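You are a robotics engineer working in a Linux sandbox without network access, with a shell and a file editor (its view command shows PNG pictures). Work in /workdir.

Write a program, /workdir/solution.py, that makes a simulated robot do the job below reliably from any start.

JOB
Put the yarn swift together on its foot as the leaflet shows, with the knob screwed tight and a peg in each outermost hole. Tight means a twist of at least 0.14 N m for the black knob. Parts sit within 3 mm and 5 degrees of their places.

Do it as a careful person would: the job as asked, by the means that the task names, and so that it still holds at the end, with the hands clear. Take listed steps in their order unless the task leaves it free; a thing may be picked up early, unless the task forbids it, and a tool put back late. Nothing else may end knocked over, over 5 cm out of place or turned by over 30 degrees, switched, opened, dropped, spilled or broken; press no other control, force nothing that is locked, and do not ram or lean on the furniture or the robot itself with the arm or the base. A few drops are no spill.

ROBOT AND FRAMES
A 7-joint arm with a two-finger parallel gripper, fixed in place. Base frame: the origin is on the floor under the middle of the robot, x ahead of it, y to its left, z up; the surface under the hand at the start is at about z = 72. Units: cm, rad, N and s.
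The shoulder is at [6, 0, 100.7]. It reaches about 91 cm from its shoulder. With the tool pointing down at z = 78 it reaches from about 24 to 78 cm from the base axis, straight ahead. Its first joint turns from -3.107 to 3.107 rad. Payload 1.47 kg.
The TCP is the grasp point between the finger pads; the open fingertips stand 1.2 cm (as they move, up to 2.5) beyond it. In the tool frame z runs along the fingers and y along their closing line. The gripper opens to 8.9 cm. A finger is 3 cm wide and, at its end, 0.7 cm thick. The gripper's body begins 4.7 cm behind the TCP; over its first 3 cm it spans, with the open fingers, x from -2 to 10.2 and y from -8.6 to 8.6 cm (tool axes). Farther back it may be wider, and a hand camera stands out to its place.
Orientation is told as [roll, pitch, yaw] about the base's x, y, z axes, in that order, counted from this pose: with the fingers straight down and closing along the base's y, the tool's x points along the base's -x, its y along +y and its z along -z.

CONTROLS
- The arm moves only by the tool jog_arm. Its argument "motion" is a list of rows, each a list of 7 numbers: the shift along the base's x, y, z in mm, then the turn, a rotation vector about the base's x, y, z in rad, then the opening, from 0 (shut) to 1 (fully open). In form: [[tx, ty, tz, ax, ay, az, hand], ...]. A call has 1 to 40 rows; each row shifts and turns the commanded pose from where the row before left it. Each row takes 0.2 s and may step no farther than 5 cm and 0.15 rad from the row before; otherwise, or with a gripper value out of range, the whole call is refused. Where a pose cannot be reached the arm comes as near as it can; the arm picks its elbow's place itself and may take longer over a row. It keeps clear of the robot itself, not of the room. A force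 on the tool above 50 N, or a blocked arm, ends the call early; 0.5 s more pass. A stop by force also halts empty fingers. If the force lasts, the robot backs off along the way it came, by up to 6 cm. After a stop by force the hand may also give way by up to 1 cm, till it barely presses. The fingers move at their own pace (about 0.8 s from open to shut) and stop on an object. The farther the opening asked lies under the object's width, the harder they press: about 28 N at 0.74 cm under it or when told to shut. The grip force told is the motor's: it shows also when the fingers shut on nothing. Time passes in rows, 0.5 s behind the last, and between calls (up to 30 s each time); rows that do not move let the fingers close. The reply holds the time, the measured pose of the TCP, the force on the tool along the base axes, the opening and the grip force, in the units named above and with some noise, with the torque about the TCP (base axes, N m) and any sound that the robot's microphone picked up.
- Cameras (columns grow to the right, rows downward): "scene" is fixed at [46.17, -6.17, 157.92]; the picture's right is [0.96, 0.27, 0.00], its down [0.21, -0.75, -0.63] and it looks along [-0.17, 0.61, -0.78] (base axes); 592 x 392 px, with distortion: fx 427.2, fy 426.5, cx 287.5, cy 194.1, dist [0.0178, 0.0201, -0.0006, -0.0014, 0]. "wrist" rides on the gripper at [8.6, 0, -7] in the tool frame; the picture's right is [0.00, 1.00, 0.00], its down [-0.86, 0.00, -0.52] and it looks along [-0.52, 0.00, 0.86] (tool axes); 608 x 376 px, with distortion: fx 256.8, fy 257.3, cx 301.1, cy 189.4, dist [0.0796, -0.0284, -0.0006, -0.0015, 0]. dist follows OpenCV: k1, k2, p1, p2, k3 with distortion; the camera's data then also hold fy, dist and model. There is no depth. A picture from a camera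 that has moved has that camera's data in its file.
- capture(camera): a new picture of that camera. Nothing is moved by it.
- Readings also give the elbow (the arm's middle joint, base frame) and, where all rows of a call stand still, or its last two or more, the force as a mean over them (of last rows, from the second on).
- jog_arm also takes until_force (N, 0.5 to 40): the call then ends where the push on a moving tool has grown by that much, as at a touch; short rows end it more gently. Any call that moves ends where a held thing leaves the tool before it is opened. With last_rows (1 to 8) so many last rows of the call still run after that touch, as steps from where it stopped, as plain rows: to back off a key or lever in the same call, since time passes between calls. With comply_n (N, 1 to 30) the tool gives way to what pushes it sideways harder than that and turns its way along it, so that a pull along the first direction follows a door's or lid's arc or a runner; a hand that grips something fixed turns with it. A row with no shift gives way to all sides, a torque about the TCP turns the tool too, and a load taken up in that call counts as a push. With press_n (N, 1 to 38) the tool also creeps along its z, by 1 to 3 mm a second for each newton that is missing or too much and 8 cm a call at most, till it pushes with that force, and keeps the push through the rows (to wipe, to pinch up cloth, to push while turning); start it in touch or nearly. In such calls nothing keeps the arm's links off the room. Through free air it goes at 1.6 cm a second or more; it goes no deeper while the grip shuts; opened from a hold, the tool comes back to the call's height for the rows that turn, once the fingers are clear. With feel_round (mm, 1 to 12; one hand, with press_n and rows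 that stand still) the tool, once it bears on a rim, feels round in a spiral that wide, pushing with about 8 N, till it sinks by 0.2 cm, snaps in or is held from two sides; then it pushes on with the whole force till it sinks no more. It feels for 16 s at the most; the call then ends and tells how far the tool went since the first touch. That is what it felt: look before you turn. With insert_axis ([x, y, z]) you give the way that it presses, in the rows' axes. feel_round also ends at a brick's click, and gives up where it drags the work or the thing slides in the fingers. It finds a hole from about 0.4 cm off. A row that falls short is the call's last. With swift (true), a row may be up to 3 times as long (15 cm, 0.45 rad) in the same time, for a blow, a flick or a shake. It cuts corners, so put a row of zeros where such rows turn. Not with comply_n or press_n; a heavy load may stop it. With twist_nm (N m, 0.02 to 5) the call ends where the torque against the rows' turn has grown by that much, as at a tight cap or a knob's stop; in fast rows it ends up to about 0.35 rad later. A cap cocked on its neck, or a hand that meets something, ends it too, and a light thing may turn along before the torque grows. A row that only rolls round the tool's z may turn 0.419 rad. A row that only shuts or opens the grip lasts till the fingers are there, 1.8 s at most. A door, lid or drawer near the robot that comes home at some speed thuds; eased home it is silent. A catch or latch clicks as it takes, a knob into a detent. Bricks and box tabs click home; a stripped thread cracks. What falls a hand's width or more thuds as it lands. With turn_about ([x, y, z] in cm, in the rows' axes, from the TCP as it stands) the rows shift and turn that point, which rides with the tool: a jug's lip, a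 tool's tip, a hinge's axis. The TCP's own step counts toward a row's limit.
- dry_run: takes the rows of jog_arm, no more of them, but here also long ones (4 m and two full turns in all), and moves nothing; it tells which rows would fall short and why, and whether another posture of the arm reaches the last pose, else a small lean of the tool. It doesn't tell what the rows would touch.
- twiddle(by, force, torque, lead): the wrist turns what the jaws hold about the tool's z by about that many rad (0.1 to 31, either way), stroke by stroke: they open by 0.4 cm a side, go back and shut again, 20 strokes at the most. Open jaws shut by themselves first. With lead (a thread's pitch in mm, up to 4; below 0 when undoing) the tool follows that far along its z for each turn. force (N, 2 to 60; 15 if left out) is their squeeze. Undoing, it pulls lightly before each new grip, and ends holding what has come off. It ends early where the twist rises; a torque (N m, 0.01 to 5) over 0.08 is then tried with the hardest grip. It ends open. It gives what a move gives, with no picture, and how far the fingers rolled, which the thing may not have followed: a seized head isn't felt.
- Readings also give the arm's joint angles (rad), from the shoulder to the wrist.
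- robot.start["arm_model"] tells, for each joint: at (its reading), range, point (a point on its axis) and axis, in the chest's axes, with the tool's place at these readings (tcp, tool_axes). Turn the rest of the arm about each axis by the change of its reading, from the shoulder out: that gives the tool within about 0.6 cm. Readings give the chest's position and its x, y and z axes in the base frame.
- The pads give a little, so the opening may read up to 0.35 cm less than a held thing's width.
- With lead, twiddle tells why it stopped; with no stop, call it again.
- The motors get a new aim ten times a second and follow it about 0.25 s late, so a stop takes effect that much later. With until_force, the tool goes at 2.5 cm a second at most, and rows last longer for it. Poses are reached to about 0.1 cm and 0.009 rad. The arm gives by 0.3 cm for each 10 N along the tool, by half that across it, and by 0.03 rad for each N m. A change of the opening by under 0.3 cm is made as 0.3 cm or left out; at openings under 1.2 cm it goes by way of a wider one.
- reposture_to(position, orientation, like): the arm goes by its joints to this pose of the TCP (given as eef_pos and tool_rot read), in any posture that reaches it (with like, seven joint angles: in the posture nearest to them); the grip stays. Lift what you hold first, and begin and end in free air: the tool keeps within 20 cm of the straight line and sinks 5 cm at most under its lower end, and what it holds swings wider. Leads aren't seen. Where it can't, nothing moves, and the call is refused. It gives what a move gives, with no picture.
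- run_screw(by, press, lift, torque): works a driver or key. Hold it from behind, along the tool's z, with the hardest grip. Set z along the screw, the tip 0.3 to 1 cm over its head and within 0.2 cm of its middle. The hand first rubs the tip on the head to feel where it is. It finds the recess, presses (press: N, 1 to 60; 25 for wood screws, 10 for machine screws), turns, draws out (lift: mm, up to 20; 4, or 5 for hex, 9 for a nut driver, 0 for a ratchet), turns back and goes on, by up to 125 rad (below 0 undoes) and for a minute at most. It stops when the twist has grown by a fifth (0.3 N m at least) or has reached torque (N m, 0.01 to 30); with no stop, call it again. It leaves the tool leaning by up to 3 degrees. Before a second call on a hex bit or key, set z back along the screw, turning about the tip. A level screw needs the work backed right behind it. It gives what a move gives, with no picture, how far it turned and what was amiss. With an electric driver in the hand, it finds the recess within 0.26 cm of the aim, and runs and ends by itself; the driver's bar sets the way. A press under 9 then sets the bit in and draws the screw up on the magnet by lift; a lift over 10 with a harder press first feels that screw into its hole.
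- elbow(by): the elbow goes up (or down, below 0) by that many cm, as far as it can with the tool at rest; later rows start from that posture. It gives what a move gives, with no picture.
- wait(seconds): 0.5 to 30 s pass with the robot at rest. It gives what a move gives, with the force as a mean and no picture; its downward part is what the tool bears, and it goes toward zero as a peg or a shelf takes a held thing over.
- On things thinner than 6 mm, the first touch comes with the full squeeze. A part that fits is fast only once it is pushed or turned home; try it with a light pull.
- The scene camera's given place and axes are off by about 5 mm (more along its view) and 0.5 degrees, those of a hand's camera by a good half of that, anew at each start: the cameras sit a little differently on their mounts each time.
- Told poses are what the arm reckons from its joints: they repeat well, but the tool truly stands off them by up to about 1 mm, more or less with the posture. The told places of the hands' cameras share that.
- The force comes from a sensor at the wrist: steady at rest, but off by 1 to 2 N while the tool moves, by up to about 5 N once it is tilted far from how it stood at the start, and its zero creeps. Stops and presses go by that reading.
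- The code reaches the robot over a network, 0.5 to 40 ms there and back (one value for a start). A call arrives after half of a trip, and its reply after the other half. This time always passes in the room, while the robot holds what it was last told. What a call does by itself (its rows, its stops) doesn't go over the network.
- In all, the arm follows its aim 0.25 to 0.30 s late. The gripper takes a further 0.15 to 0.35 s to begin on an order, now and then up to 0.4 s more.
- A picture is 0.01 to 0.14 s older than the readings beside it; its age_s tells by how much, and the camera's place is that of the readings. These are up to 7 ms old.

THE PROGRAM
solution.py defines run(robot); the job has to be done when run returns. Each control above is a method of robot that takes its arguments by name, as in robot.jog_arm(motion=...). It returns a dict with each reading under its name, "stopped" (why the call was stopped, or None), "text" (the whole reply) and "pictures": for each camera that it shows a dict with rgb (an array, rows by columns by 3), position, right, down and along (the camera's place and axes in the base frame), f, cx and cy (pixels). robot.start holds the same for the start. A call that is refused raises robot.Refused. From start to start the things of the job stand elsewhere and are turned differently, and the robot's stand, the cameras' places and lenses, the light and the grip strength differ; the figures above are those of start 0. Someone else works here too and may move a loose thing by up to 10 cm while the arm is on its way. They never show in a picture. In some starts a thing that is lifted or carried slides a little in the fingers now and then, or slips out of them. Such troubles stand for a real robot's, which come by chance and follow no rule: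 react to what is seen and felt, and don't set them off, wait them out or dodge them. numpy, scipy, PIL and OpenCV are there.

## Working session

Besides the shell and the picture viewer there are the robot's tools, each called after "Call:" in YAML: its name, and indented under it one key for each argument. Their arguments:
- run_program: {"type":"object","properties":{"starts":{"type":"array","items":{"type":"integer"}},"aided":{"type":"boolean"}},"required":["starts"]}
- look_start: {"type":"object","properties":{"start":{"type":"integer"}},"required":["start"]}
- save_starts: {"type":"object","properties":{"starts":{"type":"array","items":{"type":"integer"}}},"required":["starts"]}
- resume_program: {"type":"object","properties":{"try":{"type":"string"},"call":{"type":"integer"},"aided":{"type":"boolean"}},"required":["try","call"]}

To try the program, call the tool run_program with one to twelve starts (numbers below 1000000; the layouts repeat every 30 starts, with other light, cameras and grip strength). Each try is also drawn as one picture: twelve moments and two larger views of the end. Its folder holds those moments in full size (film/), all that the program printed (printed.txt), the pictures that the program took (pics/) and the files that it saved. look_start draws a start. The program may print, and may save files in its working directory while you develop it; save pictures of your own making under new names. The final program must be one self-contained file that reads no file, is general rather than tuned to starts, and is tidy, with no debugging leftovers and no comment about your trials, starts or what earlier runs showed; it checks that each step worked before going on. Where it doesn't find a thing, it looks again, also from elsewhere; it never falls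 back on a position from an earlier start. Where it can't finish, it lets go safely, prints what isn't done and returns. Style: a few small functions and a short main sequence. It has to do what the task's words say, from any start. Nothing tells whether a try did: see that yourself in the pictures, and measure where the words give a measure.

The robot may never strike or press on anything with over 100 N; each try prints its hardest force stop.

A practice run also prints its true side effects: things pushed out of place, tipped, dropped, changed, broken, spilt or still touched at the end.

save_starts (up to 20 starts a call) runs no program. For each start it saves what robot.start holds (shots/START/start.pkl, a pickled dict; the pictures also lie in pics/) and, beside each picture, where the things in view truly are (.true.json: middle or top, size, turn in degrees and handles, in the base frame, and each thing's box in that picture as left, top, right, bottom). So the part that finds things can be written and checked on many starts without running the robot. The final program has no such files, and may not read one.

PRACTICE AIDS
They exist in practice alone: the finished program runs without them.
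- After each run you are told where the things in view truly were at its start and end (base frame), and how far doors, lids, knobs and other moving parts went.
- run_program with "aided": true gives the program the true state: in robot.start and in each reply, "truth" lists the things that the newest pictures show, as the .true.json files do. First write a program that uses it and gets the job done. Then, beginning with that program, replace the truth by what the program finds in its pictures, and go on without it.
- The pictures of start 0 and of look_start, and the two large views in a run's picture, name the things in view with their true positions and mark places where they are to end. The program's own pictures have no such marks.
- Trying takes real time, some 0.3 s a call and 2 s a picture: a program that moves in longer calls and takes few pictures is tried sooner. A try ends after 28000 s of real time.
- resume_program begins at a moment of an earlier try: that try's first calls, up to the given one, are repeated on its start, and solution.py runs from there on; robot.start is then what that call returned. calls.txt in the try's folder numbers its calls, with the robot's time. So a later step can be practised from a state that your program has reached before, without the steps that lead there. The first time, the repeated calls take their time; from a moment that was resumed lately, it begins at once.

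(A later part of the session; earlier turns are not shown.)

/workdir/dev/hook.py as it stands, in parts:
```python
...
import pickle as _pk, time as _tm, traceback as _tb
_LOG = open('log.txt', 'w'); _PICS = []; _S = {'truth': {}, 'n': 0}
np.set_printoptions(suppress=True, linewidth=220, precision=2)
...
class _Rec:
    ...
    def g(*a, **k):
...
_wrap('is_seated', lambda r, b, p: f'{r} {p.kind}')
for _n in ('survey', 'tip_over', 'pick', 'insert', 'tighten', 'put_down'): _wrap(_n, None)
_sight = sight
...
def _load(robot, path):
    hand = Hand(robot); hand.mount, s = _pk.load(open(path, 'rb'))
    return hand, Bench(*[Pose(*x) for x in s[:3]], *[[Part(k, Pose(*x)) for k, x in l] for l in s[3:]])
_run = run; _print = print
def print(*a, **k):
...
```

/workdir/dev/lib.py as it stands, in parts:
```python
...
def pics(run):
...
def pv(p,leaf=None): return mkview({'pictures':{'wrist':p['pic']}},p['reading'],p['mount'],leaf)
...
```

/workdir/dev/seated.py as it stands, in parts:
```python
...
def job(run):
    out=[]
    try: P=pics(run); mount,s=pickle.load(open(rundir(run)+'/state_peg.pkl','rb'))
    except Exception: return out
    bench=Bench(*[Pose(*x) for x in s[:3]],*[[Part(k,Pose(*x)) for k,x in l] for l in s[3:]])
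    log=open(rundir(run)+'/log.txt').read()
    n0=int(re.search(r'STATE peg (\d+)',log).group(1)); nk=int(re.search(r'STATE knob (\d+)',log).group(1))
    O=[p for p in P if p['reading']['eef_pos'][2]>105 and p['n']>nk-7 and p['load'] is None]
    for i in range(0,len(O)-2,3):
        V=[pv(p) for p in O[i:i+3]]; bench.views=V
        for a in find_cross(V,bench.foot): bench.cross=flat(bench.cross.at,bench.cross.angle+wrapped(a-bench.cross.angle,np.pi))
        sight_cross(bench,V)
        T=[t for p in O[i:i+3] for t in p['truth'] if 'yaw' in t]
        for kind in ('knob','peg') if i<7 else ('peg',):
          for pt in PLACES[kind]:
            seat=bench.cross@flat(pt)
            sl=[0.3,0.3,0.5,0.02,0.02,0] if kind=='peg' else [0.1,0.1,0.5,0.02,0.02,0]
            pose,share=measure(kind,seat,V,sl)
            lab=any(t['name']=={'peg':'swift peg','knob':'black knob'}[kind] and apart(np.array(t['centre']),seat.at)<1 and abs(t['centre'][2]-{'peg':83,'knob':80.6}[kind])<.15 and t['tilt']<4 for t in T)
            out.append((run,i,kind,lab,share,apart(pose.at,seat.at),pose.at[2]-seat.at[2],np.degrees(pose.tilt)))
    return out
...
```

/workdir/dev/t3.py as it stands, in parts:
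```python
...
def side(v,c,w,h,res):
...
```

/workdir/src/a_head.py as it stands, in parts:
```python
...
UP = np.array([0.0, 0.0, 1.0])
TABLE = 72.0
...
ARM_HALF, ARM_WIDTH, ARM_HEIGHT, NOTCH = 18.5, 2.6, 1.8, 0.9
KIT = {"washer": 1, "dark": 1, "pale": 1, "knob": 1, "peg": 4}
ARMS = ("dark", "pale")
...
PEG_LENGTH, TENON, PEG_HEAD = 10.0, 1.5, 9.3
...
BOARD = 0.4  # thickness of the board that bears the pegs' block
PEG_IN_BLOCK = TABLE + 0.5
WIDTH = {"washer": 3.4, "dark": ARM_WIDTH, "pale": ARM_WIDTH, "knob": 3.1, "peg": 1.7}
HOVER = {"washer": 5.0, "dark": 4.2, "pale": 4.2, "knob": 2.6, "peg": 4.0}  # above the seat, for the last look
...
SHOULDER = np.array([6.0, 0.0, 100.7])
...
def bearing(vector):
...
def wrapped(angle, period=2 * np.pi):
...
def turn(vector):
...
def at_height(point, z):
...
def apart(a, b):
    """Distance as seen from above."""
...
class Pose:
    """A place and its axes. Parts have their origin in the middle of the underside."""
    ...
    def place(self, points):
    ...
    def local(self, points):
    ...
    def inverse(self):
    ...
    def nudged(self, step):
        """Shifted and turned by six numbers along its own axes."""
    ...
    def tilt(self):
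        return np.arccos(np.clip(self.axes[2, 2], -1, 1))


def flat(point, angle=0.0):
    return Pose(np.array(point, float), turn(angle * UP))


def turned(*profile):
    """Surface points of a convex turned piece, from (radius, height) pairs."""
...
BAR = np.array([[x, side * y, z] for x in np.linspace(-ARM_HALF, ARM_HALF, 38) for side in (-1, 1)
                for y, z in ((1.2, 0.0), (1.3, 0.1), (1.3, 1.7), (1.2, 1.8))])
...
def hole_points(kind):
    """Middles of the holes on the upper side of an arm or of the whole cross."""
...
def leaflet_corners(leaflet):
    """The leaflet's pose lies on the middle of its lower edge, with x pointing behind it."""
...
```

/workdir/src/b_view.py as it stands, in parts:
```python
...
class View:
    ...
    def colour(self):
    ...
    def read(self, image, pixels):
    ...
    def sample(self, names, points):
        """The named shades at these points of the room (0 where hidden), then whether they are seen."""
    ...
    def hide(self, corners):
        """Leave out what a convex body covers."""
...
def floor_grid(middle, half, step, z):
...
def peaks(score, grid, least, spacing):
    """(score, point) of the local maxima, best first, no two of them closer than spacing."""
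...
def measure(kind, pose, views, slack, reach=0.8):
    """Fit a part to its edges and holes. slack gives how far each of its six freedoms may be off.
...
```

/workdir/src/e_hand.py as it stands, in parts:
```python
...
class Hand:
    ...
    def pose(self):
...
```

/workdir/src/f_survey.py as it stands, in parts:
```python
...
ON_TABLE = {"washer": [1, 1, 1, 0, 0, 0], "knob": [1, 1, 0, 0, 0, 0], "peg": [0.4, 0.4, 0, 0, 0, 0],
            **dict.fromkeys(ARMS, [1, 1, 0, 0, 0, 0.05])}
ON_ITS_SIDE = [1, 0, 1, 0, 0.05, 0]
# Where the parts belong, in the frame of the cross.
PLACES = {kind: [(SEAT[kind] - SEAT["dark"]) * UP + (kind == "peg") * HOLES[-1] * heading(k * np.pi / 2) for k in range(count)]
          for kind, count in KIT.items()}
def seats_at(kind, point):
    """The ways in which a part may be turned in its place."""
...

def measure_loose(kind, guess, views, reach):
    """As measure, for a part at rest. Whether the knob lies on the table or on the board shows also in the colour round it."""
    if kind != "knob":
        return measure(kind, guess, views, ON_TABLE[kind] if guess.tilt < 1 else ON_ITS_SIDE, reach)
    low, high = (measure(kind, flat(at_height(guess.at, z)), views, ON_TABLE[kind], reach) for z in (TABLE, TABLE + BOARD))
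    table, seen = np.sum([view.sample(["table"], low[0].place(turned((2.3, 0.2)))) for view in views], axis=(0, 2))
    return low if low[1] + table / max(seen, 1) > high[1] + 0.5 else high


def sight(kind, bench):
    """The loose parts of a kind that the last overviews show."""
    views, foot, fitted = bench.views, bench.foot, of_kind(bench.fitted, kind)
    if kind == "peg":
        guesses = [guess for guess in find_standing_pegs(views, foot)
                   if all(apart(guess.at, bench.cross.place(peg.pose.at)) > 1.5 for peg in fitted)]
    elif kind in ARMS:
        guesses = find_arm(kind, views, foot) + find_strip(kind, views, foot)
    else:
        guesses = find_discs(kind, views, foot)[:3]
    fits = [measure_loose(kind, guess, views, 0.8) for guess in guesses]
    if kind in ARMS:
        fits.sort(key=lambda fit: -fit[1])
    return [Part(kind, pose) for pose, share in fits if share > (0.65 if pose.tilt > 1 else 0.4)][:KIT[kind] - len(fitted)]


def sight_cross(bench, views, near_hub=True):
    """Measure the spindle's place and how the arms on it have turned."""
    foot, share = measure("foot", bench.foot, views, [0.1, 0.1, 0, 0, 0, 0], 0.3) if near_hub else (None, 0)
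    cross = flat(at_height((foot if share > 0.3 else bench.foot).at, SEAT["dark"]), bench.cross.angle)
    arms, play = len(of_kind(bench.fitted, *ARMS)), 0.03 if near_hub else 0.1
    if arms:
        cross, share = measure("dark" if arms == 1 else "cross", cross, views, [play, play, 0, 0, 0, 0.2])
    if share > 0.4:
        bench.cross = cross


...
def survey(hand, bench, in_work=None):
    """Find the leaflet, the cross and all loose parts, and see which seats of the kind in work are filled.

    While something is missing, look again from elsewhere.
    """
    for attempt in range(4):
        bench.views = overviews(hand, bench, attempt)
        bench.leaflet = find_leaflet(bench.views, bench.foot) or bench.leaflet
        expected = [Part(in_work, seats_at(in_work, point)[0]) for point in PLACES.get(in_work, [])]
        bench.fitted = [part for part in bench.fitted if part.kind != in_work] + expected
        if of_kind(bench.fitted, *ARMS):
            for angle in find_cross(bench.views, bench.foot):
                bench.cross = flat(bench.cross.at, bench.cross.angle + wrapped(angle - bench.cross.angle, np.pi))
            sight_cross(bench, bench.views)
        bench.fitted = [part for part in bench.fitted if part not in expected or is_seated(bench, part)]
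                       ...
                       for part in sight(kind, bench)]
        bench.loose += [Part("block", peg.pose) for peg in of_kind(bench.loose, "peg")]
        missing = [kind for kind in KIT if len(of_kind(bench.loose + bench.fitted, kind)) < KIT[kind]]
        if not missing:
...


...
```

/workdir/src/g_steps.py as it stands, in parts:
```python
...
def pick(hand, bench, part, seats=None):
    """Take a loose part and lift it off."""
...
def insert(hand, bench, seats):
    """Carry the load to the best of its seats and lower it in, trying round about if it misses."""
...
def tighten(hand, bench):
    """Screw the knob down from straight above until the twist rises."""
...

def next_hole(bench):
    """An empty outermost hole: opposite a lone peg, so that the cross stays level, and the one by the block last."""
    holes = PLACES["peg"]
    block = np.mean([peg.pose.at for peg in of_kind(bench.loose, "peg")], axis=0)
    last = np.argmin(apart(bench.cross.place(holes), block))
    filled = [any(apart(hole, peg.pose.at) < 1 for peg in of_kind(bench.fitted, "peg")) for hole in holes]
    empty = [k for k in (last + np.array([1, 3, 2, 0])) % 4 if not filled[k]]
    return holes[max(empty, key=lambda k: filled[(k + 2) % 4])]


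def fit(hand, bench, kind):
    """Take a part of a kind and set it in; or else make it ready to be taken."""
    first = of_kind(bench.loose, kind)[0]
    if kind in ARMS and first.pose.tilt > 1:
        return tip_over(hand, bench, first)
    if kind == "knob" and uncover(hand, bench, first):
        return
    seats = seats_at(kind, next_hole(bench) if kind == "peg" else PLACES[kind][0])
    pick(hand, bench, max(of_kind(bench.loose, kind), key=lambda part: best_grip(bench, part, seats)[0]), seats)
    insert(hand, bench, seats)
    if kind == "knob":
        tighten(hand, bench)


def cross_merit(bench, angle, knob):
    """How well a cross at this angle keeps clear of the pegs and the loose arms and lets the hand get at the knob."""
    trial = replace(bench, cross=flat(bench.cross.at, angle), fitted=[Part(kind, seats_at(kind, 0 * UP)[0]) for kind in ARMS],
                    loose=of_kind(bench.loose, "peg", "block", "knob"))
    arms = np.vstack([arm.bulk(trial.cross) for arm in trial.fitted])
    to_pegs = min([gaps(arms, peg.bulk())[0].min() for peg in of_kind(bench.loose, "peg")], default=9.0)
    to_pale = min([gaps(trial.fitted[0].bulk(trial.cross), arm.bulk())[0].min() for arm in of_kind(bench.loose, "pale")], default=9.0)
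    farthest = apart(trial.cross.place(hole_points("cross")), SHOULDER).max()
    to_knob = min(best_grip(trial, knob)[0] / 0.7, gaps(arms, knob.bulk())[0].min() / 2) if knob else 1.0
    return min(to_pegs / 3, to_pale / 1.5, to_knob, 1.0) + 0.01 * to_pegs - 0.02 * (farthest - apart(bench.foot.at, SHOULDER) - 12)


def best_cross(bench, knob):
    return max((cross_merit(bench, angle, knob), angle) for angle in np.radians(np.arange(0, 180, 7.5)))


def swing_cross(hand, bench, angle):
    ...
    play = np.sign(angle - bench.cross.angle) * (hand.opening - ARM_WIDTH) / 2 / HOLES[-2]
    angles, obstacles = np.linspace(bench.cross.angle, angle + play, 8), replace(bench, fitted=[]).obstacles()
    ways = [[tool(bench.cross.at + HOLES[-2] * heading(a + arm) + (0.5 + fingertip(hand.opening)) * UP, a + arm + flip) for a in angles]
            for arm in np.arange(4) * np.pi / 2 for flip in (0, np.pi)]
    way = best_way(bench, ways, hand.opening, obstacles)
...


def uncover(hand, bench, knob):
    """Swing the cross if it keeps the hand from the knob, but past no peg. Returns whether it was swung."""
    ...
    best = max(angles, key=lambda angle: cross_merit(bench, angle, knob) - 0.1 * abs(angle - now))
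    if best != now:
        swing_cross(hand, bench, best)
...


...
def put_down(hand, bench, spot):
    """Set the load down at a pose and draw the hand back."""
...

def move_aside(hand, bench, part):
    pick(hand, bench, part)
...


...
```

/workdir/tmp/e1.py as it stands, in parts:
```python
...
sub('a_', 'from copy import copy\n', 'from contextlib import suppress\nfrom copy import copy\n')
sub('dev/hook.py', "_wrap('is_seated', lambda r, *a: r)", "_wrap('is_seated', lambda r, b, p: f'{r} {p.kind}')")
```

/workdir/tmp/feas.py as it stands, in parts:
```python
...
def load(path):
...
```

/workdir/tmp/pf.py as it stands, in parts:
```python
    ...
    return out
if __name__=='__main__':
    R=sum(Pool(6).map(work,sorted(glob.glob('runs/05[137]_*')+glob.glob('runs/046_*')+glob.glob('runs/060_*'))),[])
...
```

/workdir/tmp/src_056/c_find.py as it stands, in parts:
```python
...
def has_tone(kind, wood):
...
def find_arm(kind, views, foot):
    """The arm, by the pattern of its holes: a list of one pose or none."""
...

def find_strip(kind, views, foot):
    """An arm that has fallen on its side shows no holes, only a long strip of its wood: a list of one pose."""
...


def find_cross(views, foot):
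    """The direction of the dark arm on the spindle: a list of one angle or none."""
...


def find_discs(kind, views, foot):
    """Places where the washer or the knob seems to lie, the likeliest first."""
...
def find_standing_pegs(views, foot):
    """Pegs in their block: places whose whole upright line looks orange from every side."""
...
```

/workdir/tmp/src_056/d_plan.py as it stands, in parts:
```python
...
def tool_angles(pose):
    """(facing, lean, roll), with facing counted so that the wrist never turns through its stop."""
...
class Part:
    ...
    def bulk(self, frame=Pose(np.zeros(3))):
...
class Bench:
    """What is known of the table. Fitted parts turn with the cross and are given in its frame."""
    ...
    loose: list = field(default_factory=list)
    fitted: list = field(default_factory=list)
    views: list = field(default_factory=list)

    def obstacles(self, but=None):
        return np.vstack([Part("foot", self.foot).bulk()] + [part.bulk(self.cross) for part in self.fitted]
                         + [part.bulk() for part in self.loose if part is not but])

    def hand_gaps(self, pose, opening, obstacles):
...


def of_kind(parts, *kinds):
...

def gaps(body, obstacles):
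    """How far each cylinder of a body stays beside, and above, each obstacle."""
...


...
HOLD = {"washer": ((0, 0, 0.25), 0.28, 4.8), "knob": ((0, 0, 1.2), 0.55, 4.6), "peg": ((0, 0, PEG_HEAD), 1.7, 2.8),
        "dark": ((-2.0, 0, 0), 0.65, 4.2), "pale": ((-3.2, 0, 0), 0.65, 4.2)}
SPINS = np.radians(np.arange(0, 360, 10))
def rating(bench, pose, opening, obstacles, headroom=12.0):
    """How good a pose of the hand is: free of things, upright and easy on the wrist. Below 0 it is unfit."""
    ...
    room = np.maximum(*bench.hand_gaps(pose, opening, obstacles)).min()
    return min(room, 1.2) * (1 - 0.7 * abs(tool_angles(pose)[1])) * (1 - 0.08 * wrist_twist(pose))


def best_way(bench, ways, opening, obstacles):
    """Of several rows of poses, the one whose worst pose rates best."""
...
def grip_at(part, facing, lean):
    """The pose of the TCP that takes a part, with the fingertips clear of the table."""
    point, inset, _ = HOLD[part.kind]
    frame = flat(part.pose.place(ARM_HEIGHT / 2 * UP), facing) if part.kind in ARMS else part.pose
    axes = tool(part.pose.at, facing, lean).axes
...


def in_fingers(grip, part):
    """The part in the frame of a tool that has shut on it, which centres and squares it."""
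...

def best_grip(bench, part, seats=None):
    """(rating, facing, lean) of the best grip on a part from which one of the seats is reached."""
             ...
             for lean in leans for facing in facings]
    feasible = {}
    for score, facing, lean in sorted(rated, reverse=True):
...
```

View /workdir/tmp/a.png

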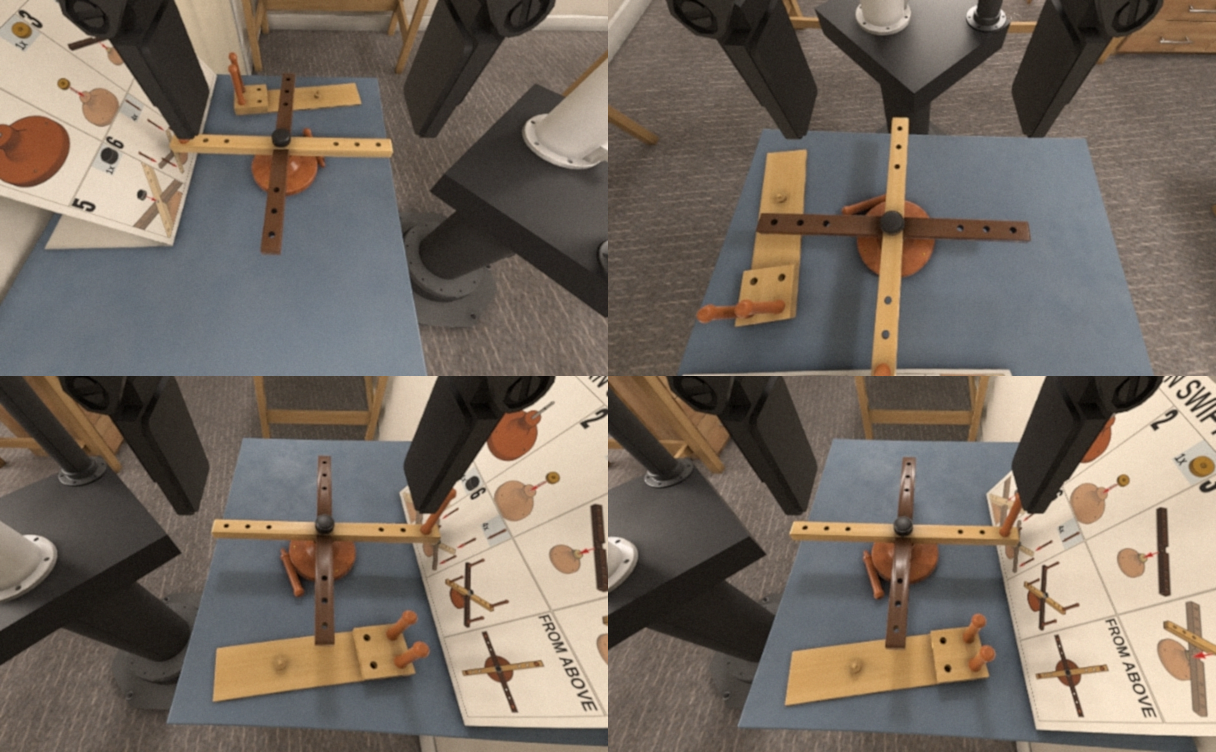

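```bash
cd /workdir
cat > tmp/ly.py <<'EOF'
import sys; sys.path.insert(0,'dev')
from lib import *
import os
out=[]
for run in sorted(glob.glob('runs/0[2-6]*')):
    if not os.path.exists(run+'/pics.pkl'): continue
    try: P=pickle.load(open(run+'/pics.pkl','rb'))
    except Exception: continue
    P=[p for p in P[-3:] if p.get('truth')]
    T={(t['name'],tuple(np.round(t['centre']))):t for p in P for t in p['truth'] if 'yaw' in t}.values()
    pegs=[t for t in T if t['name']=='swift peg' and t['tilt']>5]
    arm=[t for t in T if t['name']=='dark swift arm']
    if pegs and arm:
        c=np.array(arm[0]['centre'])
        print(run[5:],len(P),' | '.join(f"{t['centre']} r{apart(np.array(t['centre']),c):.1f} b{np.degrees(wrapped(bearing(t['centre']-c)-np.radians(arm[0]['yaw']),np.pi/2)):.0f} tilt{t['tilt']}" for t in pegs))
        if any(t['tilt']>45 for t in pegs): out.append(run)
pickle.dump(out,open('tmp/ly.pkl','wb'))
EOF
python tmp/ly.py
```

```text
025_start0 3 [35.0, 32.4, 72.9] r15.9 b2 tilt90
025_start1 3 [55.9, 47.7, 72.9] r14.9 b-10 tilt90 | [41.2, 67.8, 83.6] r16.5 b5 tilt20
025_start12 3 [27.6, 60.2, 72.9] r16.1 b28 tilt90 | [39.9, 31.3, 83.7] r16.6 b-4 tilt15
025_start2 3 [31.3, 61.8, 83.6] r15.6 b2 tilt12
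025_start3 3 [35.2, 27.0, 83.4] r16.7 b2 tilt9 | [91.9, -1.9, 0.9] r58.3 b13 tilt90 | [23.5, -0.1, 0.9] r44.8 b21 tilt90
025_start6 3 [40.8, 70.7, 72.9] r30.1 b-23 tilt90 | [66.8, 43.5, 0.9] r29.0 b-11 tilt90 | [23.2, 20.8, 0.9] r24.7 b37 tilt90 | [28.7, 27.1, 72.9] r16.4 b39 tilt90
025_start8 3 [47.6, 28.8, 73.1] r16.6 b32 tilt93 | [36.3, 59.0, 72.9] r15.6 b29 tilt90
030_start0 3 [34.4, 31.2, 87.1] r16.9 b-6 tilt6 | [22.1, 45.5, 99.9] r9.0 b-4 tilt7
031_start0 3 [17.5, 66.3, 72.9] r22.8 b20 tilt90
033_start10 3 [68.0, 35.0, 72.9] r19.7 b-29 tilt90 | [41.4, 50.8, 83.6] r15.4 b4 tilt18
033_start2 3 [24.0, 53.5, 72.9] r15.1 b-40 tilt90 | [5.2, 59.3, 72.9] r34.7 b-37 tilt90 | [32.3, 32.3, 72.9] r16.4 b-37 tilt90
035_start35 3 [57.8, 31.0, 73.1] r21.2 b20 tilt93 | [49.4, 64.3, 72.9] r17.1 b-33 tilt90
035_start39 3 [8.9, 64.8, 72.9] r32.6 b31 tilt90 | [25.8, 56.8, 72.9] r16.9 b6 tilt90 | [18.2, 34.1, 72.9] r14.1 b16 tilt90
040_start38 3 [25.8, 37.0, 83.7] r17.2 b2 tilt14 | [60.1, 16.7, 0.9] r33.3 b11 tilt90 | [29.1, 55.5, 72.9] r16.7 b24 tilt90
040_start41 3 [28.2, 55.9, 72.9] r13.2 b-21 tilt90
040_start60 3 [23.2, 29.8, 72.9] r19.5 b-42 tilt90 | [31.7, 62.9, 72.9] r15.1 b-23 tilt90 | [43.7, 57.6, 72.9] r16.3 b18 tilt90
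041_start41 3 [-35.4, 21.5, 8.2] r73.3 b42 tilt77
043_start41 3 [44.4, 56.0, 83.5] r15.6 b3 tilt12
045_start41 3 [44.3, 56.0, 83.5] r15.5 b3 tilt14
057_start152 3 [26.7, 58.0, 83.6] r15.1 b3 tilt20 | [48.1, 40.0, 72.9] r12.9 b9 tilt90
062_start156 3 [37.2, 33.5, 72.9] r7.2 b40 tilt90
```

```bash
cd /workdir && cp -r src tmp/src_062 && python - <<'EOF'
import sys; sys.path.insert(0,'dev')
def edit(p, pairs):
    s=open(p).read()
    for a,b in pairs:
        if isinstance(a,tuple):
            i=s.index(a[0]); j=s.index(a[1],i); s=s[:i]+b+s[j:]
        else:
            assert s.count(a)==1,(p,a,s.count(a)); s=s.replace(a,b)
    open(p,'w').write(s)
edit('src/c_find.py',[(('def find_strip','def find_cross'),'''def find_strips(kind, views, foot):
    """A fallen peg, or an arm on its side, shows as a strip of its colour. Each is given as a level pose along it."""
    step, angles = 0.4, np.radians(np.arange(0, 180, 2.0))
    name, half, width, top = ("orange", PEG_LENGTH / 2, 1.4, 0.9) if kind == "peg" else ("timber", ARM_HALF, ARM_HEIGHT, ARM_WIDTH)
    grid = floor_grid(foot.at, 55, step, TABLE + top)
    samples = [view.sample([name, "wood"], grid) for view in views]
    strip = sum(shade * (kind == "peg" or has_tone(kind, wood)) for shade, wood, _ in samples)
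    strip *= (apart(grid, foot.at) > 6.3) / np.maximum(sum(seen for *_, seen in samples), 1)
    scores = []
    for angle in angles:
        along, across, _ = abs(flat(0 * UP, angle).local(floor_grid((0, 0), half + 3.5, step, 0)).transpose(2, 0, 1))
        core = (along < half) & (across < width / 2)
        rim = (along < half + 3) & (across < 4) & ((along > half) | (across > 2))
        scores.append(cv2.filter2D(strip, -1, core / core.sum() - rim / rim.sum()))
    places = np.dstack([grid[..., :2], angles[np.argmax(scores, axis=0)]])
    return [flat([x, y, TABLE], angle) for _, (x, y, angle) in peaks(np.max(scores, axis=0), places, 0.25, 4)[:KIT[kind]]]


''')])
edit('src/f_survey.py',[('''ON_ITS_SIDE = [1, 0, 1, 0, 0.05, 0]
''','''ON_ITS_SIDE = {"peg": [1, 0.1, 1, 0.03, 0.1, 0], **dict.fromkeys(ARMS, [1, 0, 1, 0, 0.05, 0])}
# How a fallen part may lie in the strip that it shows. Its y axis is upright.
SIDEWAYS = Pose(np.zeros(3), turn([np.pi / 2, 0, 0]))
IN_STRIP = {"peg": [flat([-end * PEG_LENGTH / 2, 0, 0.88], end * np.pi / 2) @ SIDEWAYS for end in (-1, 1)],
            **dict.fromkeys(ARMS, [flat([0, ARM_HEIGHT / 2, ARM_WIDTH / 2]) @ SIDEWAYS])}
'''),
('ON_TABLE[kind] if guess.tilt < 1 else ON_ITS_SIDE, reach)','(ON_ITS_SIDE if guess.is_fallen else ON_TABLE)[kind], reach)'),
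(('def sight(','def sight_cross'),'''def sight_fallen(kind, bench):
    """Poses and shares of the parts of a kind that lie on their side."""
    fits = [max((measure_loose(kind, strip @ way, bench.views, 0.8) for way in IN_STRIP[kind]), key=lambda fit: fit[1])
            for strip in find_strips(kind, bench.views, bench.foot)]
    return [fit for fit in fits if fit[1] > 0.65]


def sight(kind, bench):
    """The loose parts of a kind that the last overviews show."""
    views, foot, fitted = bench.views, bench.foot, of_kind(bench.fitted, kind)
    if kind == "peg":
        guesses = [guess for guess in find_standing_pegs(views, foot)
                   if all(apart(guess.at, bench.cross.place(peg.pose.at)) > 1.5 for peg in fitted)]
    else:
        guesses = find_arm(kind, views, foot) if kind in ARMS else find_discs(kind, views, foot)[:3]
    wanted = KIT[kind] - len(fitted)
    fits = [fit for fit in (measure_loose(kind, guess, views, 0.8) for guess in guesses) if fit[1] > 0.4]
    if kind in ARMS or kind == "peg" and len(fits) < wanted:
        fits = sorted(fits + sight_fallen(kind, bench), key=lambda fit: -fit[1])
    return [Part(kind, pose) for pose, _ in fits[:wanted]]


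''')])
edit('src/a_head.py',[('''        return np.arccos(np.clip(self.axes[2, 2], -1, 1))
''','''        return np.arccos(np.clip(self.axes[2, 2], -1, 1))

    @property
    def is_fallen(self):
        return self.axes[2, 2] < 0.5
''')])
EOF
grep -n "\.tilt" src/*.py
cat > tmp/lf.py <<'EOF'
import sys; sys.path.insert(0,'dev')
from lib import *
def load_bench(run):
    mount,s=pickle.load(open(run+'/state_peg.pkl','rb'))
    return Bench(*[Pose(*x) for x in s[:3]], *[[Part(k, Pose(*x)) for k, x in l] for l in s[3:]])
def setup(run,k=0):
    P=pickle.load(open(run+'/pics.pkl','rb'))[-12:][3*k:3*k+3]
    for p in P: p['pic']['rgb']=cv2.imdecode(p['pic']['rgb'],1)
    b=load_bench(run); b.views=[pv(p) for p in P]
    for a in find_cross(b.views,b.foot): b.cross=flat(b.cross.at,b.cross.angle+wrapped(a-b.cross.angle,np.pi))
    sight_cross(b,b.views)
    for v in b.views:
        v.hide(leaflet_corners(b.leaflet))
        for arm in of_kind(b.fitted,*ARMS): v.hide((b.cross@arm.pose).place(BAR[abs(BAR[:,0])==ARM_HALF]))
    T=list({tuple(np.round(t['centre'])):t for p in P for t in p['truth'] if t['name']=='swift peg' and 'yaw' in t}.values())
    return b,T
if __name__=='__main__':
  for run in pickle.load(open('tmp/ly.pkl','rb')):
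    try: b,T=setup(run)
    except Exception as e: print(run,repr(e)[:60]); continue
    L=[t for t in T if t['tilt']>45 and t['centre'][2]>70]; out=[]
    for s in find_strips('peg',b.views,b.foot):
        F=sorted([measure_loose('peg',s@w,b.views,0.8) for w in IN_STRIP['peg']],key=lambda f:-f[1]); c=F[0][0].place([0,0,5])
        d=min([np.linalg.norm(c-t['centre']) for t in L],default=99)
        out.append(f"{F[0][1]:.2f}/{F[1][1]:.2f} d{d:.2f}")
    print(run[5:],len(L),' | '.join(out))
EOF
time python tmp/lf.py
```

```text
src/g_steps.py:224:    if kind in ARMS and first.pose.tilt > 1:
runs/025_start0 FileNotFoundError(2, 'No such file or directory')
runs/025_start1 FileNotFoundError(2, 'No such file or directory')
runs/025_start12 FileNotFoundError(2, 'No such file or directory')
runs/025_start3 FileNotFoundError(2, 'No such file or directory')
runs/025_start6 FileNotFoundError(2, 'No such file or directory')
runs/025_start8 FileNotFoundError(2, 'No such file or directory')
runs/031_start0 FileNotFoundError(2, 'No such file or directory')
033_start10 1 0.93/0.73 d0.07 | 0.18/0.17 d48.98 | 0.23/0.15 d48.51 | 0.39/0.36 d5.34
033_start2 2 1.00/0.92 d0.15 | 0.98/0.85 d0.13 | 0.06/0.01 d17.80 | 0.10/0.05 d20.64
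035_start35 2 0.96/0.84 d0.05 | 1.00/0.88 d0.09 | 0.44/0.41 d10.97 | 0.20/0.15 d16.60
035_start39 3 0.89/0.74 d0.12 | 0.98/0.81 d0.08 | 0.99/0.95 d0.03
040_start38 1 1.00/0.95 d0.14 | 0.30/0.27 d40.83 | 0.25/0.25 d28.17 | 0.25/0.24 d30.48
040_start41 1 1.00/0.89 d0.08 | 0.38/0.36 d30.62 | 0.28/0.26 d38.21 | 0.14/0.12 d39.86
040_start60 3 0.98/0.71 d0.04 | 1.00/0.81 d0.10 | 0.94/0.87 d0.06 | 0.52/0.51 d6.56
runs/041_start41 FileNotFoundError(2, 'No such file or directory')
057_start152 1 0.94/0.83 d0.04 | 0.34/0.28 d14.72 | 0.22/0.18 d46.94 | 0.27/0.24 d25.66
062_start156 1 0.91/0.88 d0.25 | 0.37/0.36 d22.53 | 0.16/0.15 d31.76
real	0m18.460s
user	0m22.924s
sys	0m0.288s
```

```bash
cd /workdir && cat > dev/ed2.py <<'EOF'
def edit(p, pairs):
    s=open(p).read()
    for a,b in pairs:
        if isinstance(a,tuple):
            i=s.index(a[0]); j=s.index(a[1],i); s=s[:i]+b+s[j:]
        else:
            assert s.count(a)==1,(p,a,s.count(a)); s=s.replace(a,b)
    open(p,'w').write(s)
EOF
python - <<'EOF'
import sys; sys.path.insert(0,'dev')
from ed2 import edit
edit('src/f_survey.py',[(('# How a fallen part may lie','# Where the parts belong'),'''# How a fallen part lies in the strip that it shows. Its y axis is upright.
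IN_STRIP = {"peg": Pose(np.array([-PEG_LENGTH / 2, 0, 0.88]), turn(np.pi / 2 * UP) @ turn([np.pi / 2, 0, 0])),
            **dict.fromkeys(ARMS, Pose(np.array([0, ARM_HEIGHT, ARM_WIDTH]) / 2, turn([np.pi / 2, 0, 0])))}
'''),
(('def measure_loose','def sight('),'''def measure_loose(kind, guess, views, reach):
    """As measure, for a part at rest. A fallen peg may point either way; the knob may lie on the table or on the board."""
    if guess.is_fallen:
        ways = [guess] + [guess.nudged([0, 0, PEG_LENGTH, 0, np.pi, 0])] * (kind == "peg")
        return max((measure(kind, way, views, ON_ITS_SIDE[kind], reach) for way in ways), key=lambda fit: fit[1])
    if kind != "knob":
        return measure(kind, guess, views, ON_TABLE[kind], reach)
    low, high = (measure(kind, flat(at_height(guess.at, z)), views, ON_TABLE[kind], reach) for z in (TABLE, TABLE + BOARD))
    table, seen = np.sum([view.sample(["table"], low[0].place(turned((2.3, 0.2)))) for view in views], axis=(0, 2))
    return low if low[1] + table / max(seen, 1) > high[1] + 0.5 else high


'''),
('''        fits = sorted(fits + sight_fallen(kind, bench), key=lambda fit: -fit[1])
''','''        fallen = [measure_loose(kind, strip @ IN_STRIP[kind], views, 0.8) for strip in find_strips(kind, views, foot)]
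        fits = sorted(fits + [fit for fit in fallen if fit[1] > 0.65], key=lambda fit: -fit[1])
'''),
('''        bench.loose += [Part("block", peg.pose) for peg in of_kind(bench.loose, "peg")]
''','''        if len(upright(bench.loose)) == KIT["peg"]:
            bench.sockets = [peg.pose.at for peg in upright(bench.loose)]
''')])
edit('src/d_plan.py',[('''    fitted: list = field(default_factory=list)
''','''    fitted: list = field(default_factory=list)
    sockets: list = field(default_factory=list)  # the holes of the pegs' block
'''),
('''        return np.vstack([Part("foot", self.foot).bulk()] + [part.bulk(self.cross) for part in self.fitted]
                         + [part.bulk() for part in self.loose if part is not but])
''','''        standing = [Part("foot", self.foot)] + [Part("block", flat(socket)) for socket in self.sockets] + self.loose
        return np.vstack([part.bulk() for part in standing if part is not but] + [part.bulk(self.cross) for part in self.fitted])
'''),
('''def gaps(body''','''def upright(parts):
    """The pegs among the parts that have not fallen."""
    return [peg for peg in of_kind(parts, "peg") if not peg.pose.is_fallen]


def gaps(body'''),
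('(1 - 0.7 * abs(tool_angles(pose)[1]))','max(1 - 0.7 * abs(tool_angles(pose)[1]), 0.3)'),
('''    point, inset, _ = HOLD[part.kind]
''','''    point, inset = ((0, 0, 6.5), 0.7) if part.kind == "peg" and part.pose.is_fallen else HOLD[part.kind][:2]
'''),
(('def best_grip','    feasible = {}'),'''def ways_to_take(part):
    """Pairs of facing and lean. At a fallen peg the fingers slant toward the tenon, to make part of the turn that stands it up."""
    if part.kind == "peg" and part.pose.is_fallen:
        to_head = bearing(part.pose.axes[:, 2])
        return [(to_head, -0.4), (to_head + np.pi, 0.8)]
    facings = part.pose.angle + np.array([0, np.pi]) if part.kind in ARMS else SPINS
    return product(facings, (0.0, 0.1, 0.2) if part.kind == "washer" else np.arange(0, 0.65, 0.1))


def best_grip(bench, part, seats=None):
    """(rating, facing, lean) of the best grip on a part from which one of the seats is reached."""
    obstacles = bench.obstacles(but=part)
    rated = [(rating(bench, grip_at(part, facing, lean), HOLD[part.kind][2], obstacles), facing, lean)
             for facing, lean in ways_to_take(part)]
''')])
edit('src/a_head.py',[('"knob": 3.1, "peg": 1.7}','"knob": 3.1, "peg": 1.55}'),('''
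    @property
    def tilt(self):
        return np.arccos(np.clip(self.axes[2, 2], -1, 1))
''','')])
edit('src/g_steps.py',[
('''    block = np.mean([peg.pose.at for peg in of_kind(bench.loose, "peg")], axis=0)
    last = np.argmin(apart(bench.cross.place(holes), block))
''','''    last = np.argmin(apart(bench.cross.place(holes), np.mean(bench.sockets, axis=0)))
'''),
(('def fit(hand','def best_cross'),'''def fit(hand, bench, kind):
    """Take a part of a kind and set it in; or else make one ready to be taken."""
    ready = [part for part in of_kind(bench.loose, kind) if not part.pose.is_fallen]
    first = (ready or of_kind(bench.loose, kind))[0]
    if (kind == "knob" or kind == "peg" and not ready) and uncover(hand, bench, first):
        return
    if not ready:
        return (stand_up if kind == "peg" else tip_over)(hand, bench, first)
    seats = seats_at(kind, next_hole(bench) if kind == "peg" else PLACES[kind][0])
    pick(hand, bench, max(ready, key=lambda part: best_grip(bench, part, seats)[0]), seats)
    insert(hand, bench, seats)
    if kind == "knob":
        tighten(hand, bench)


def cross_merit(bench, angle, wanted):
    """How well a cross at this angle keeps clear of the pegs and the loose arms and lets the hand get at a wanted part."""
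    both = [Part(kind, seats_at(kind, 0 * UP)[0]) for kind in ARMS]
    trial = replace(bench, cross=flat(bench.cross.at, angle), fitted=both + of_kind(bench.fitted, "knob", "peg"),
                    loose=of_kind(bench.loose, "peg", "knob"))
    arms = np.vstack([arm.bulk(trial.cross) for arm in both])
    to_pegs = min([gaps(arms, peg.bulk())[0].min() for peg in upright(bench.loose)], default=9.0)
    to_pale = min([gaps(both[0].bulk(trial.cross), arm.bulk())[0].min() for arm in of_kind(bench.loose, "pale")], default=9.0)
    farthest = apart(trial.cross.place(hole_points("cross")), SHOULDER).max()
    to_wanted = min(best_grip(trial, wanted)[0] / 0.7, gaps(arms, wanted.bulk())[0].min() / 2) if wanted else 1.0
    return min(to_pegs / 3, to_pale / 1.5, to_wanted, 1.0) + 0.01 * to_pegs - 0.02 * (farthest - apart(bench.foot.at, SHOULDER) - 12)


'''),
('''    angles, obstacles = np.linspace(bench.cross.angle, angle + play, 8), replace(bench, fitted=[]).obstacles()
''','''    angles, obstacles = np.linspace(bench.cross.angle, angle + play, 8), replace(bench, fitted=[]).obstacles()
    bare = [bearing(hole) for hole in PLACES["peg"] if not is_filled(bench, hole)]
'''),
('for arm in np.arange(4) * np.pi / 2 for flip','for arm in bare for flip'),
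('''    filled = [any(apart(hole, peg.pose.at) < 1 for peg in of_kind(bench.fitted, "peg")) for hole in holes]
''','''    filled = [is_filled(bench, hole) for hole in holes]
'''),
('def next_hole','''def is_filled(bench, hole):
    return any(apart(hole, peg.pose.at) < 1 for peg in of_kind(bench.fitted, "peg"))


def next_hole'''),
(('def uncover','    if best != now'),'''def uncover(hand, bench, part):
    """Swing the cross if it keeps the hand from a part, but past no standing peg. Returns whether it was swung."""
    now = bench.cross.angle
    angles = [now]
    if cross_merit(bench, now, part) < 0.5:
        for side in (-1, 1):
            angles += takewhile(lambda angle: cross_merit(bench, angle, None) > 0.4, now + side * np.radians(np.arange(10, 91, 5)))
    best = max(angles, key=lambda angle: cross_merit(bench, angle, part) - 0.1 * abs(angle - now))
'''),
('def move_aside','''def stand_up(hand, bench, peg):
    """Put a fallen peg back into the block, which is empty by now."""
    pick(hand, bench, peg)
    ways = [[flat(socket + height * UP, spin) @ hand.load.pose.inverse() for height in (0, HOVER["peg"])]
            for socket in bench.sockets for spin in SPINS]
    put_down(hand, bench, best_way(bench, ways, HOLD["peg"][2], bench.obstacles())[0] @ hand.load.pose)


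def move_aside''')])
edit('dev/hook.py',[("_LOG = open","Pose.tilt = property(lambda s: np.arccos(np.clip(s.axes[2, 2], -1, 1)))\n_LOG = open"),("'tip_over',","'tip_over', 'stand_up',"),
("    return hand, Bench(*[Pose(*x) for x in s[:3]], *[[Part(k, Pose(*x)) for k, x in l] for l in s[3:]])","    b = Bench(*[Pose(*x) for x in s[:3]], *[[Part(k, Pose(*x)) for k, x in l if k != 'block'] for l in s[3:]]); b.sockets = [p.pose.at for p in upright(b.loose)]\n    return hand, b")])
EOF
echo "Pose.tilt = property(lambda s: np.arccos(np.clip(s.axes[2, 2], -1, 1)))" >> dev/lib.py
cat > tmp/lg.py <<'EOF'
import sys; sys.path.insert(0,'tmp')
from lf import *
for run in pickle.load(open('tmp/ly.pkl','rb')):
    try: b,T=setup(run)
    except Exception as e: continue
    b.sockets=[p.pose.at for p in upright(b.loose)]
    F=[measure_loose('peg',s@IN_STRIP['peg'],b.views,0.8) for s in find_strips('peg',b.views,b.foot)]
    for pose,s in F:
        if s<.65: continue
        peg=Part('peg',pose); b.loose=[peg]; res=[]
        for free in range(4):
            b.fitted=of_kind(b.fitted,'washer','dark','pale','knob')+[Part('peg',flat(h)) for k,h in enumerate(PLACES['peg']) if k!=free]
            M=[(cross_merit(b,b.cross.angle+np.radians(d),peg)-.1*abs(np.radians(d)),d) for d in range(-90,91,10)]; m,d=max(M)
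            t=replace(b,cross=flat(b.cross.at,b.cross.angle+np.radians(d))); g=best_grip(t,peg); st=-9
            if g[0]>0:
                load=in_fingers(grip_at(peg,*g[1:]),peg); ob=t.obstacles(but=peg)
                st=max(min(rating(t,flat(s+h*UP,a)@load.pose.inverse(),2.8,ob) for h in (0,4)) for s in b.sockets for a in SPINS)
            res.append(f"d{d} g{g[0]:.2f} l{g[2]} s{st:.2f}")
        print(run[5:],pose.place([0,0,5])[:2],f"r{apart(pose.place([0,0,5]),b.foot.at):.0f}",' | '.join(res))
EOF
time python tmp/lg.py
```

```text
033_start10 [68.01 35.  ] r20 d-20 g-9.00 l0.0 s-9.00 | d-20 g-9.00 l0.0 s-9.00 | d-20 g-9.00 l0.0 s-9.00 | d-20 g-9.00 l0.0 s-9.00
033_start2 [32.2  32.22] r16 d20 g0.77 l-0.4 s0.34 | d20 g0.77 l-0.4 s0.34 | d20 g0.77 l-0.4 s0.34 | d20 g0.77 l-0.4 s0.34
033_start2 [ 5.12 59.25] r35 d0 g0.77 l-0.4 s0.35 | d0 g0.77 l-0.4 s0.35 | d0 g0.77 l-0.4 s0.35 | d0 g0.77 l-0.4 s0.35
035_start35 [57.83 30.97] r21 d-10 g-9.00 l0.0 s-9.00 | d-10 g-9.00 l0.0 s-9.00 | d-10 g-9.00 l0.0 s-9.00 | d-10 g-9.00 l0.0 s-9.00
035_start35 [49.48 64.29] r17 d-10 g-9.00 l0.0 s-9.00 | d-10 g-9.00 l0.0 s-9.00 | d-10 g-9.00 l0.0 s-9.00 | d-10 g-9.00 l0.0 s-9.00
035_start39 [ 9.01 64.75] r32 d0 g0.52 l0.8 s0.51 | d0 g0.52 l0.8 s0.51 | d0 g0.52 l0.8 s0.51 | d0 g0.52 l0.8 s0.51
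035_start39 [25.83 56.73] r17 d-30 g0.75 l-0.4 s0.36 | d-30 g0.75 l-0.4 s0.36 | d-30 g0.75 l-0.4 s0.36 | d-30 g0.75 l-0.4 s0.36
035_start39 [18.2  34.13] r14 d0 g-9.00 l0.0 s-9.00 | d0 g-9.00 l0.0 s-9.00 | d0 g-9.00 l0.0 s-9.00 | d0 g-9.00 l0.0 s-9.00
040_start38 [29.06 55.37] r17 d-10 g0.50 l0.8 s0.48 | d-10 g0.50 l0.8 s0.48 | d-10 g0.50 l0.8 s0.48 | d-10 g0.50 l0.8 s0.48
040_start41 [28.25 55.85] r13 d0 g-9.00 l0.0 s-9.00 | d0 g-9.00 l0.0 s-9.00 | d0 g-9.00 l0.0 s-9.00 | d0 g-9.00 l0.0 s-9.00
040_start60 [43.68 57.64] r16 d0 g-9.00 l0.0 s-9.00 | d0 g-9.00 l0.0 s-9.00 | d0 g-9.00 l0.0 s-9.00 | d0 g-9.00 l0.0 s-9.00
040_start60 [31.69 62.86] r15 d0 g-9.00 l0.0 s-9.00 | d0 g-9.00 l0.0 s-9.00 | d0 g-9.00 l0.0 s-9.00 | d0 g-9.00 l0.0 s-9.00
040_start60 [23.18 29.75] r19 d-10 g0.75 l-0.4 s0.35 | d-10 g0.75 l-0.4 s0.35 | d-10 g0.75 l-0.4 s0.35 | d-10 g0.75 l-0.4 s0.35
057_start152 [48.12 39.97] r13 d-30 g-9.00 l0.0 s-9.00 | d-30 g-9.00 l0.0 s-9.00 | d-30 g-9.00 l0.0 s-9.00 | d-30 g-9.00 l0.0 s-9.00
062_start156 [36.97 33.59] r7 d0 g-9.00 l0.0 s-9.00 | d0 g-9.00 l0.0 s-9.00 | d0 g-9.00 l0.0 s-9.00 | d0 g-9.00 l0.0 s-9.00
real	0m21.488s
user	0m25.927s
sys	0m0.300s
```

```bash
cd /workdir && cat > tmp/lg2.py <<'EOF'
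import sys; sys.path.insert(0,'tmp')
from lf import *
C=[]
for run in pickle.load(open('tmp/ly.pkl','rb')):
    try: b,T=setup(run)
    except Exception as e: continue
    b.sockets=[p.pose.at for p in upright(b.loose)]
    for pose,s in [measure_loose('peg',s@IN_STRIP['peg'],b.views,0.8) for s in find_strips('peg',b.views,b.foot)]:
        if s>.65:
            d=lambda p:(p.at,p.axes)
            C.append((run,d(pose),d(b.cross),d(b.leaflet),d(b.foot),b.sockets))
pickle.dump(C,open('tmp/cases.pkl','wb'))
EOF
python tmp/lg2.py; cat > tmp/lg3.py <<'EOF'
import sys; sys.path.insert(0,'dev')
from lib import *
def cases():
    for run,pose,cross,leaf,foot,sock in pickle.load(open('tmp/cases.pkl','rb')):
        peg=Part('peg',Pose(*pose))
        fitted=[Part(k,seats_at(k,PLACES[k][0])[0]) for k in ('washer','dark','pale','knob')]+[Part('peg',flat(h)) for h in PLACES['peg'][:3]]
        yield run,peg,Bench(Pose(*foot),Pose(*cross),Pose(*leaf),[peg],fitted,sock)
if __name__=='__main__':
  for run,peg,b in cases():
    th=bearing(peg.pose.axes[:,2]); out=[]
    for hs,mis,op in (((6.5,),(0,),2.8),((6.5,4.2),(0,),2.2),((6.5,4.2,9.8,0.8),(0,),2.2),((6.5,4.2),(0,-.25,.25),2.8)):
        best=(-9,)
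        for d in range(-40,50,10):
            t=replace(b,cross=flat(b.cross.at,b.cross.angle+np.radians(d))); ob=t.obstacles(but=peg)
            for h in hs:
                pp=Part('peg',peg.pose.nudged([0,0,h-6.5,0,0,0]))
                for m in mis:
                  for f in (0,np.pi):
                    for l in (-.4,-.2,0,.2,.4,.6,.8):
                        best=max(best,(round(rating(t,grip_at(pp,th+f+m,l),op,ob,5),2),d,h,int(f),l,m))
        out.append(' '.join(map(str,best)))
    c=peg.pose.place([0,0,5])
    print(run[5:],f"r{apart(c,b.foot.at):.0f} leaf{b.leaflet.local(c)[0]:.1f} ang{np.degrees(wrapped(th-b.leaflet.angle)):.0f} blk{apart(c,np.mean(b.sockets,0)):.0f}",' | '.join(out))
EOF
time python tmp/lg3.py
```

```text
033_start10 r20 leaf-5.6 ang7 blk8 0.7 10 6.5 0 0.4 0 | 0.81 10 6.5 0 0.4 0 | 0.81 10 6.5 0 0.4 0 | 0.81 10 6.5 0 0.4 0.25
033_start2 r16 leaf-32.3 ang-79 blk29 1.07 20 6.5 0 0 0 | 1.07 20 6.5 0 0 0 | 1.08 30 9.8 0 0 0 | 1.09 20 6.5 0 0 0.25
033_start2 r35 leaf-29.8 ang-40 blk58 1.07 40 6.5 0 0 0 | 1.07 40 6.5 0 0 0 | 1.07 40 9.8 0 0 0 | 1.09 40 6.5 0 0 0.25
035_start35 r21 leaf-21.0 ang-41 blk9 1.16 0 6.5 0 0 0 | 1.16 0 6.5 0 0 0 | 1.16 10 9.8 0 0 0 | 1.18 0 6.5 0 0 0.25
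035_start35 r17 leaf-2.7 ang-121 blk28 0.8 20 6.5 3 0.4 0 | 0.8 20 6.5 3 0.4 0 | 0.8 20 6.5 3 0.4 0 | 0.82 10 6.5 3 0.4 -0.25
035_start39 r32 leaf-17.3 ang-146 blk52 1.18 40 6.5 3 0 0 | 1.18 40 6.5 3 0 0 | 1.18 40 9.8 3 0 0 | 1.19 40 6.5 3 0 0.25
035_start39 r17 leaf-10.6 ang124 blk35 1.06 -40 6.5 3 0 0 | 1.06 -40 6.5 3 0 0 | 1.06 -40 6.5 3 0 0 | 1.09 40 4.2 3 0 0.25
035_start39 r14 leaf-31.8 ang-75 blk32 1.06 -30 6.5 3 0 0 | 1.07 -40 4.2 3 0 0 | 1.08 40 0.8 3 0 0 | 1.09 -40 4.2 3 0 -0.25
040_start38 r17 leaf-18.1 ang173 blk38 1.14 -30 6.5 3 0 0 | 1.14 -30 6.5 3 0 0 | 1.15 40 0.8 3 0 0 | 1.17 -30 6.5 3 0 0.25
040_start41 r13 leaf-13.3 ang-70 blk28 1.05 20 6.5 3 0 0 | 1.06 30 4.2 3 0 0 | 1.06 40 0.8 3 0 0 | 1.08 30 4.2 3 0 -0.25
040_start60 r16 leaf-1.3 ang96 blk21 -0.93 20 6.5 3 0.4 0 | -0.62 -10 6.5 3 0.4 0 | -0.28 0 9.8 3 0.2 0 | -0.4 0 6.5 3 0.6 0.25
040_start60 r15 leaf-5.5 ang-59 blk32 1.03 30 6.5 3 0 0 | 1.03 30 6.5 3 0 0 | 1.04 40 0.8 3 0 0 | 1.06 30 4.2 3 0 -0.25
040_start60 r19 leaf-35.7 ang107 blk29 1.05 10 6.5 3 0 0 | 1.06 20 4.2 3 0 0 | 1.07 30 0.8 3 0 0 | 1.08 20 4.2 3 0 0.25
057_start152 r13 leaf-16.0 ang54 blk12 1.0 -40 6.5 3 0 0 | 1.0 40 4.2 3 0 0 | 1.09 -30 0.8 0 0 0 | 1.02 40 4.2 3 0 0.25
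062_start156 r7 leaf-23.1 ang-71 blk19 -0.16 30 6.5 3 0.8 0 | -0.15 30 6.5 3 0.8 0 | 0.95 30 9.8 0 0 0 | -0.02 20 6.5 3 0.8 -0.25
real	0m11.163s
user	0m11.331s
sys	0m0.032s
```

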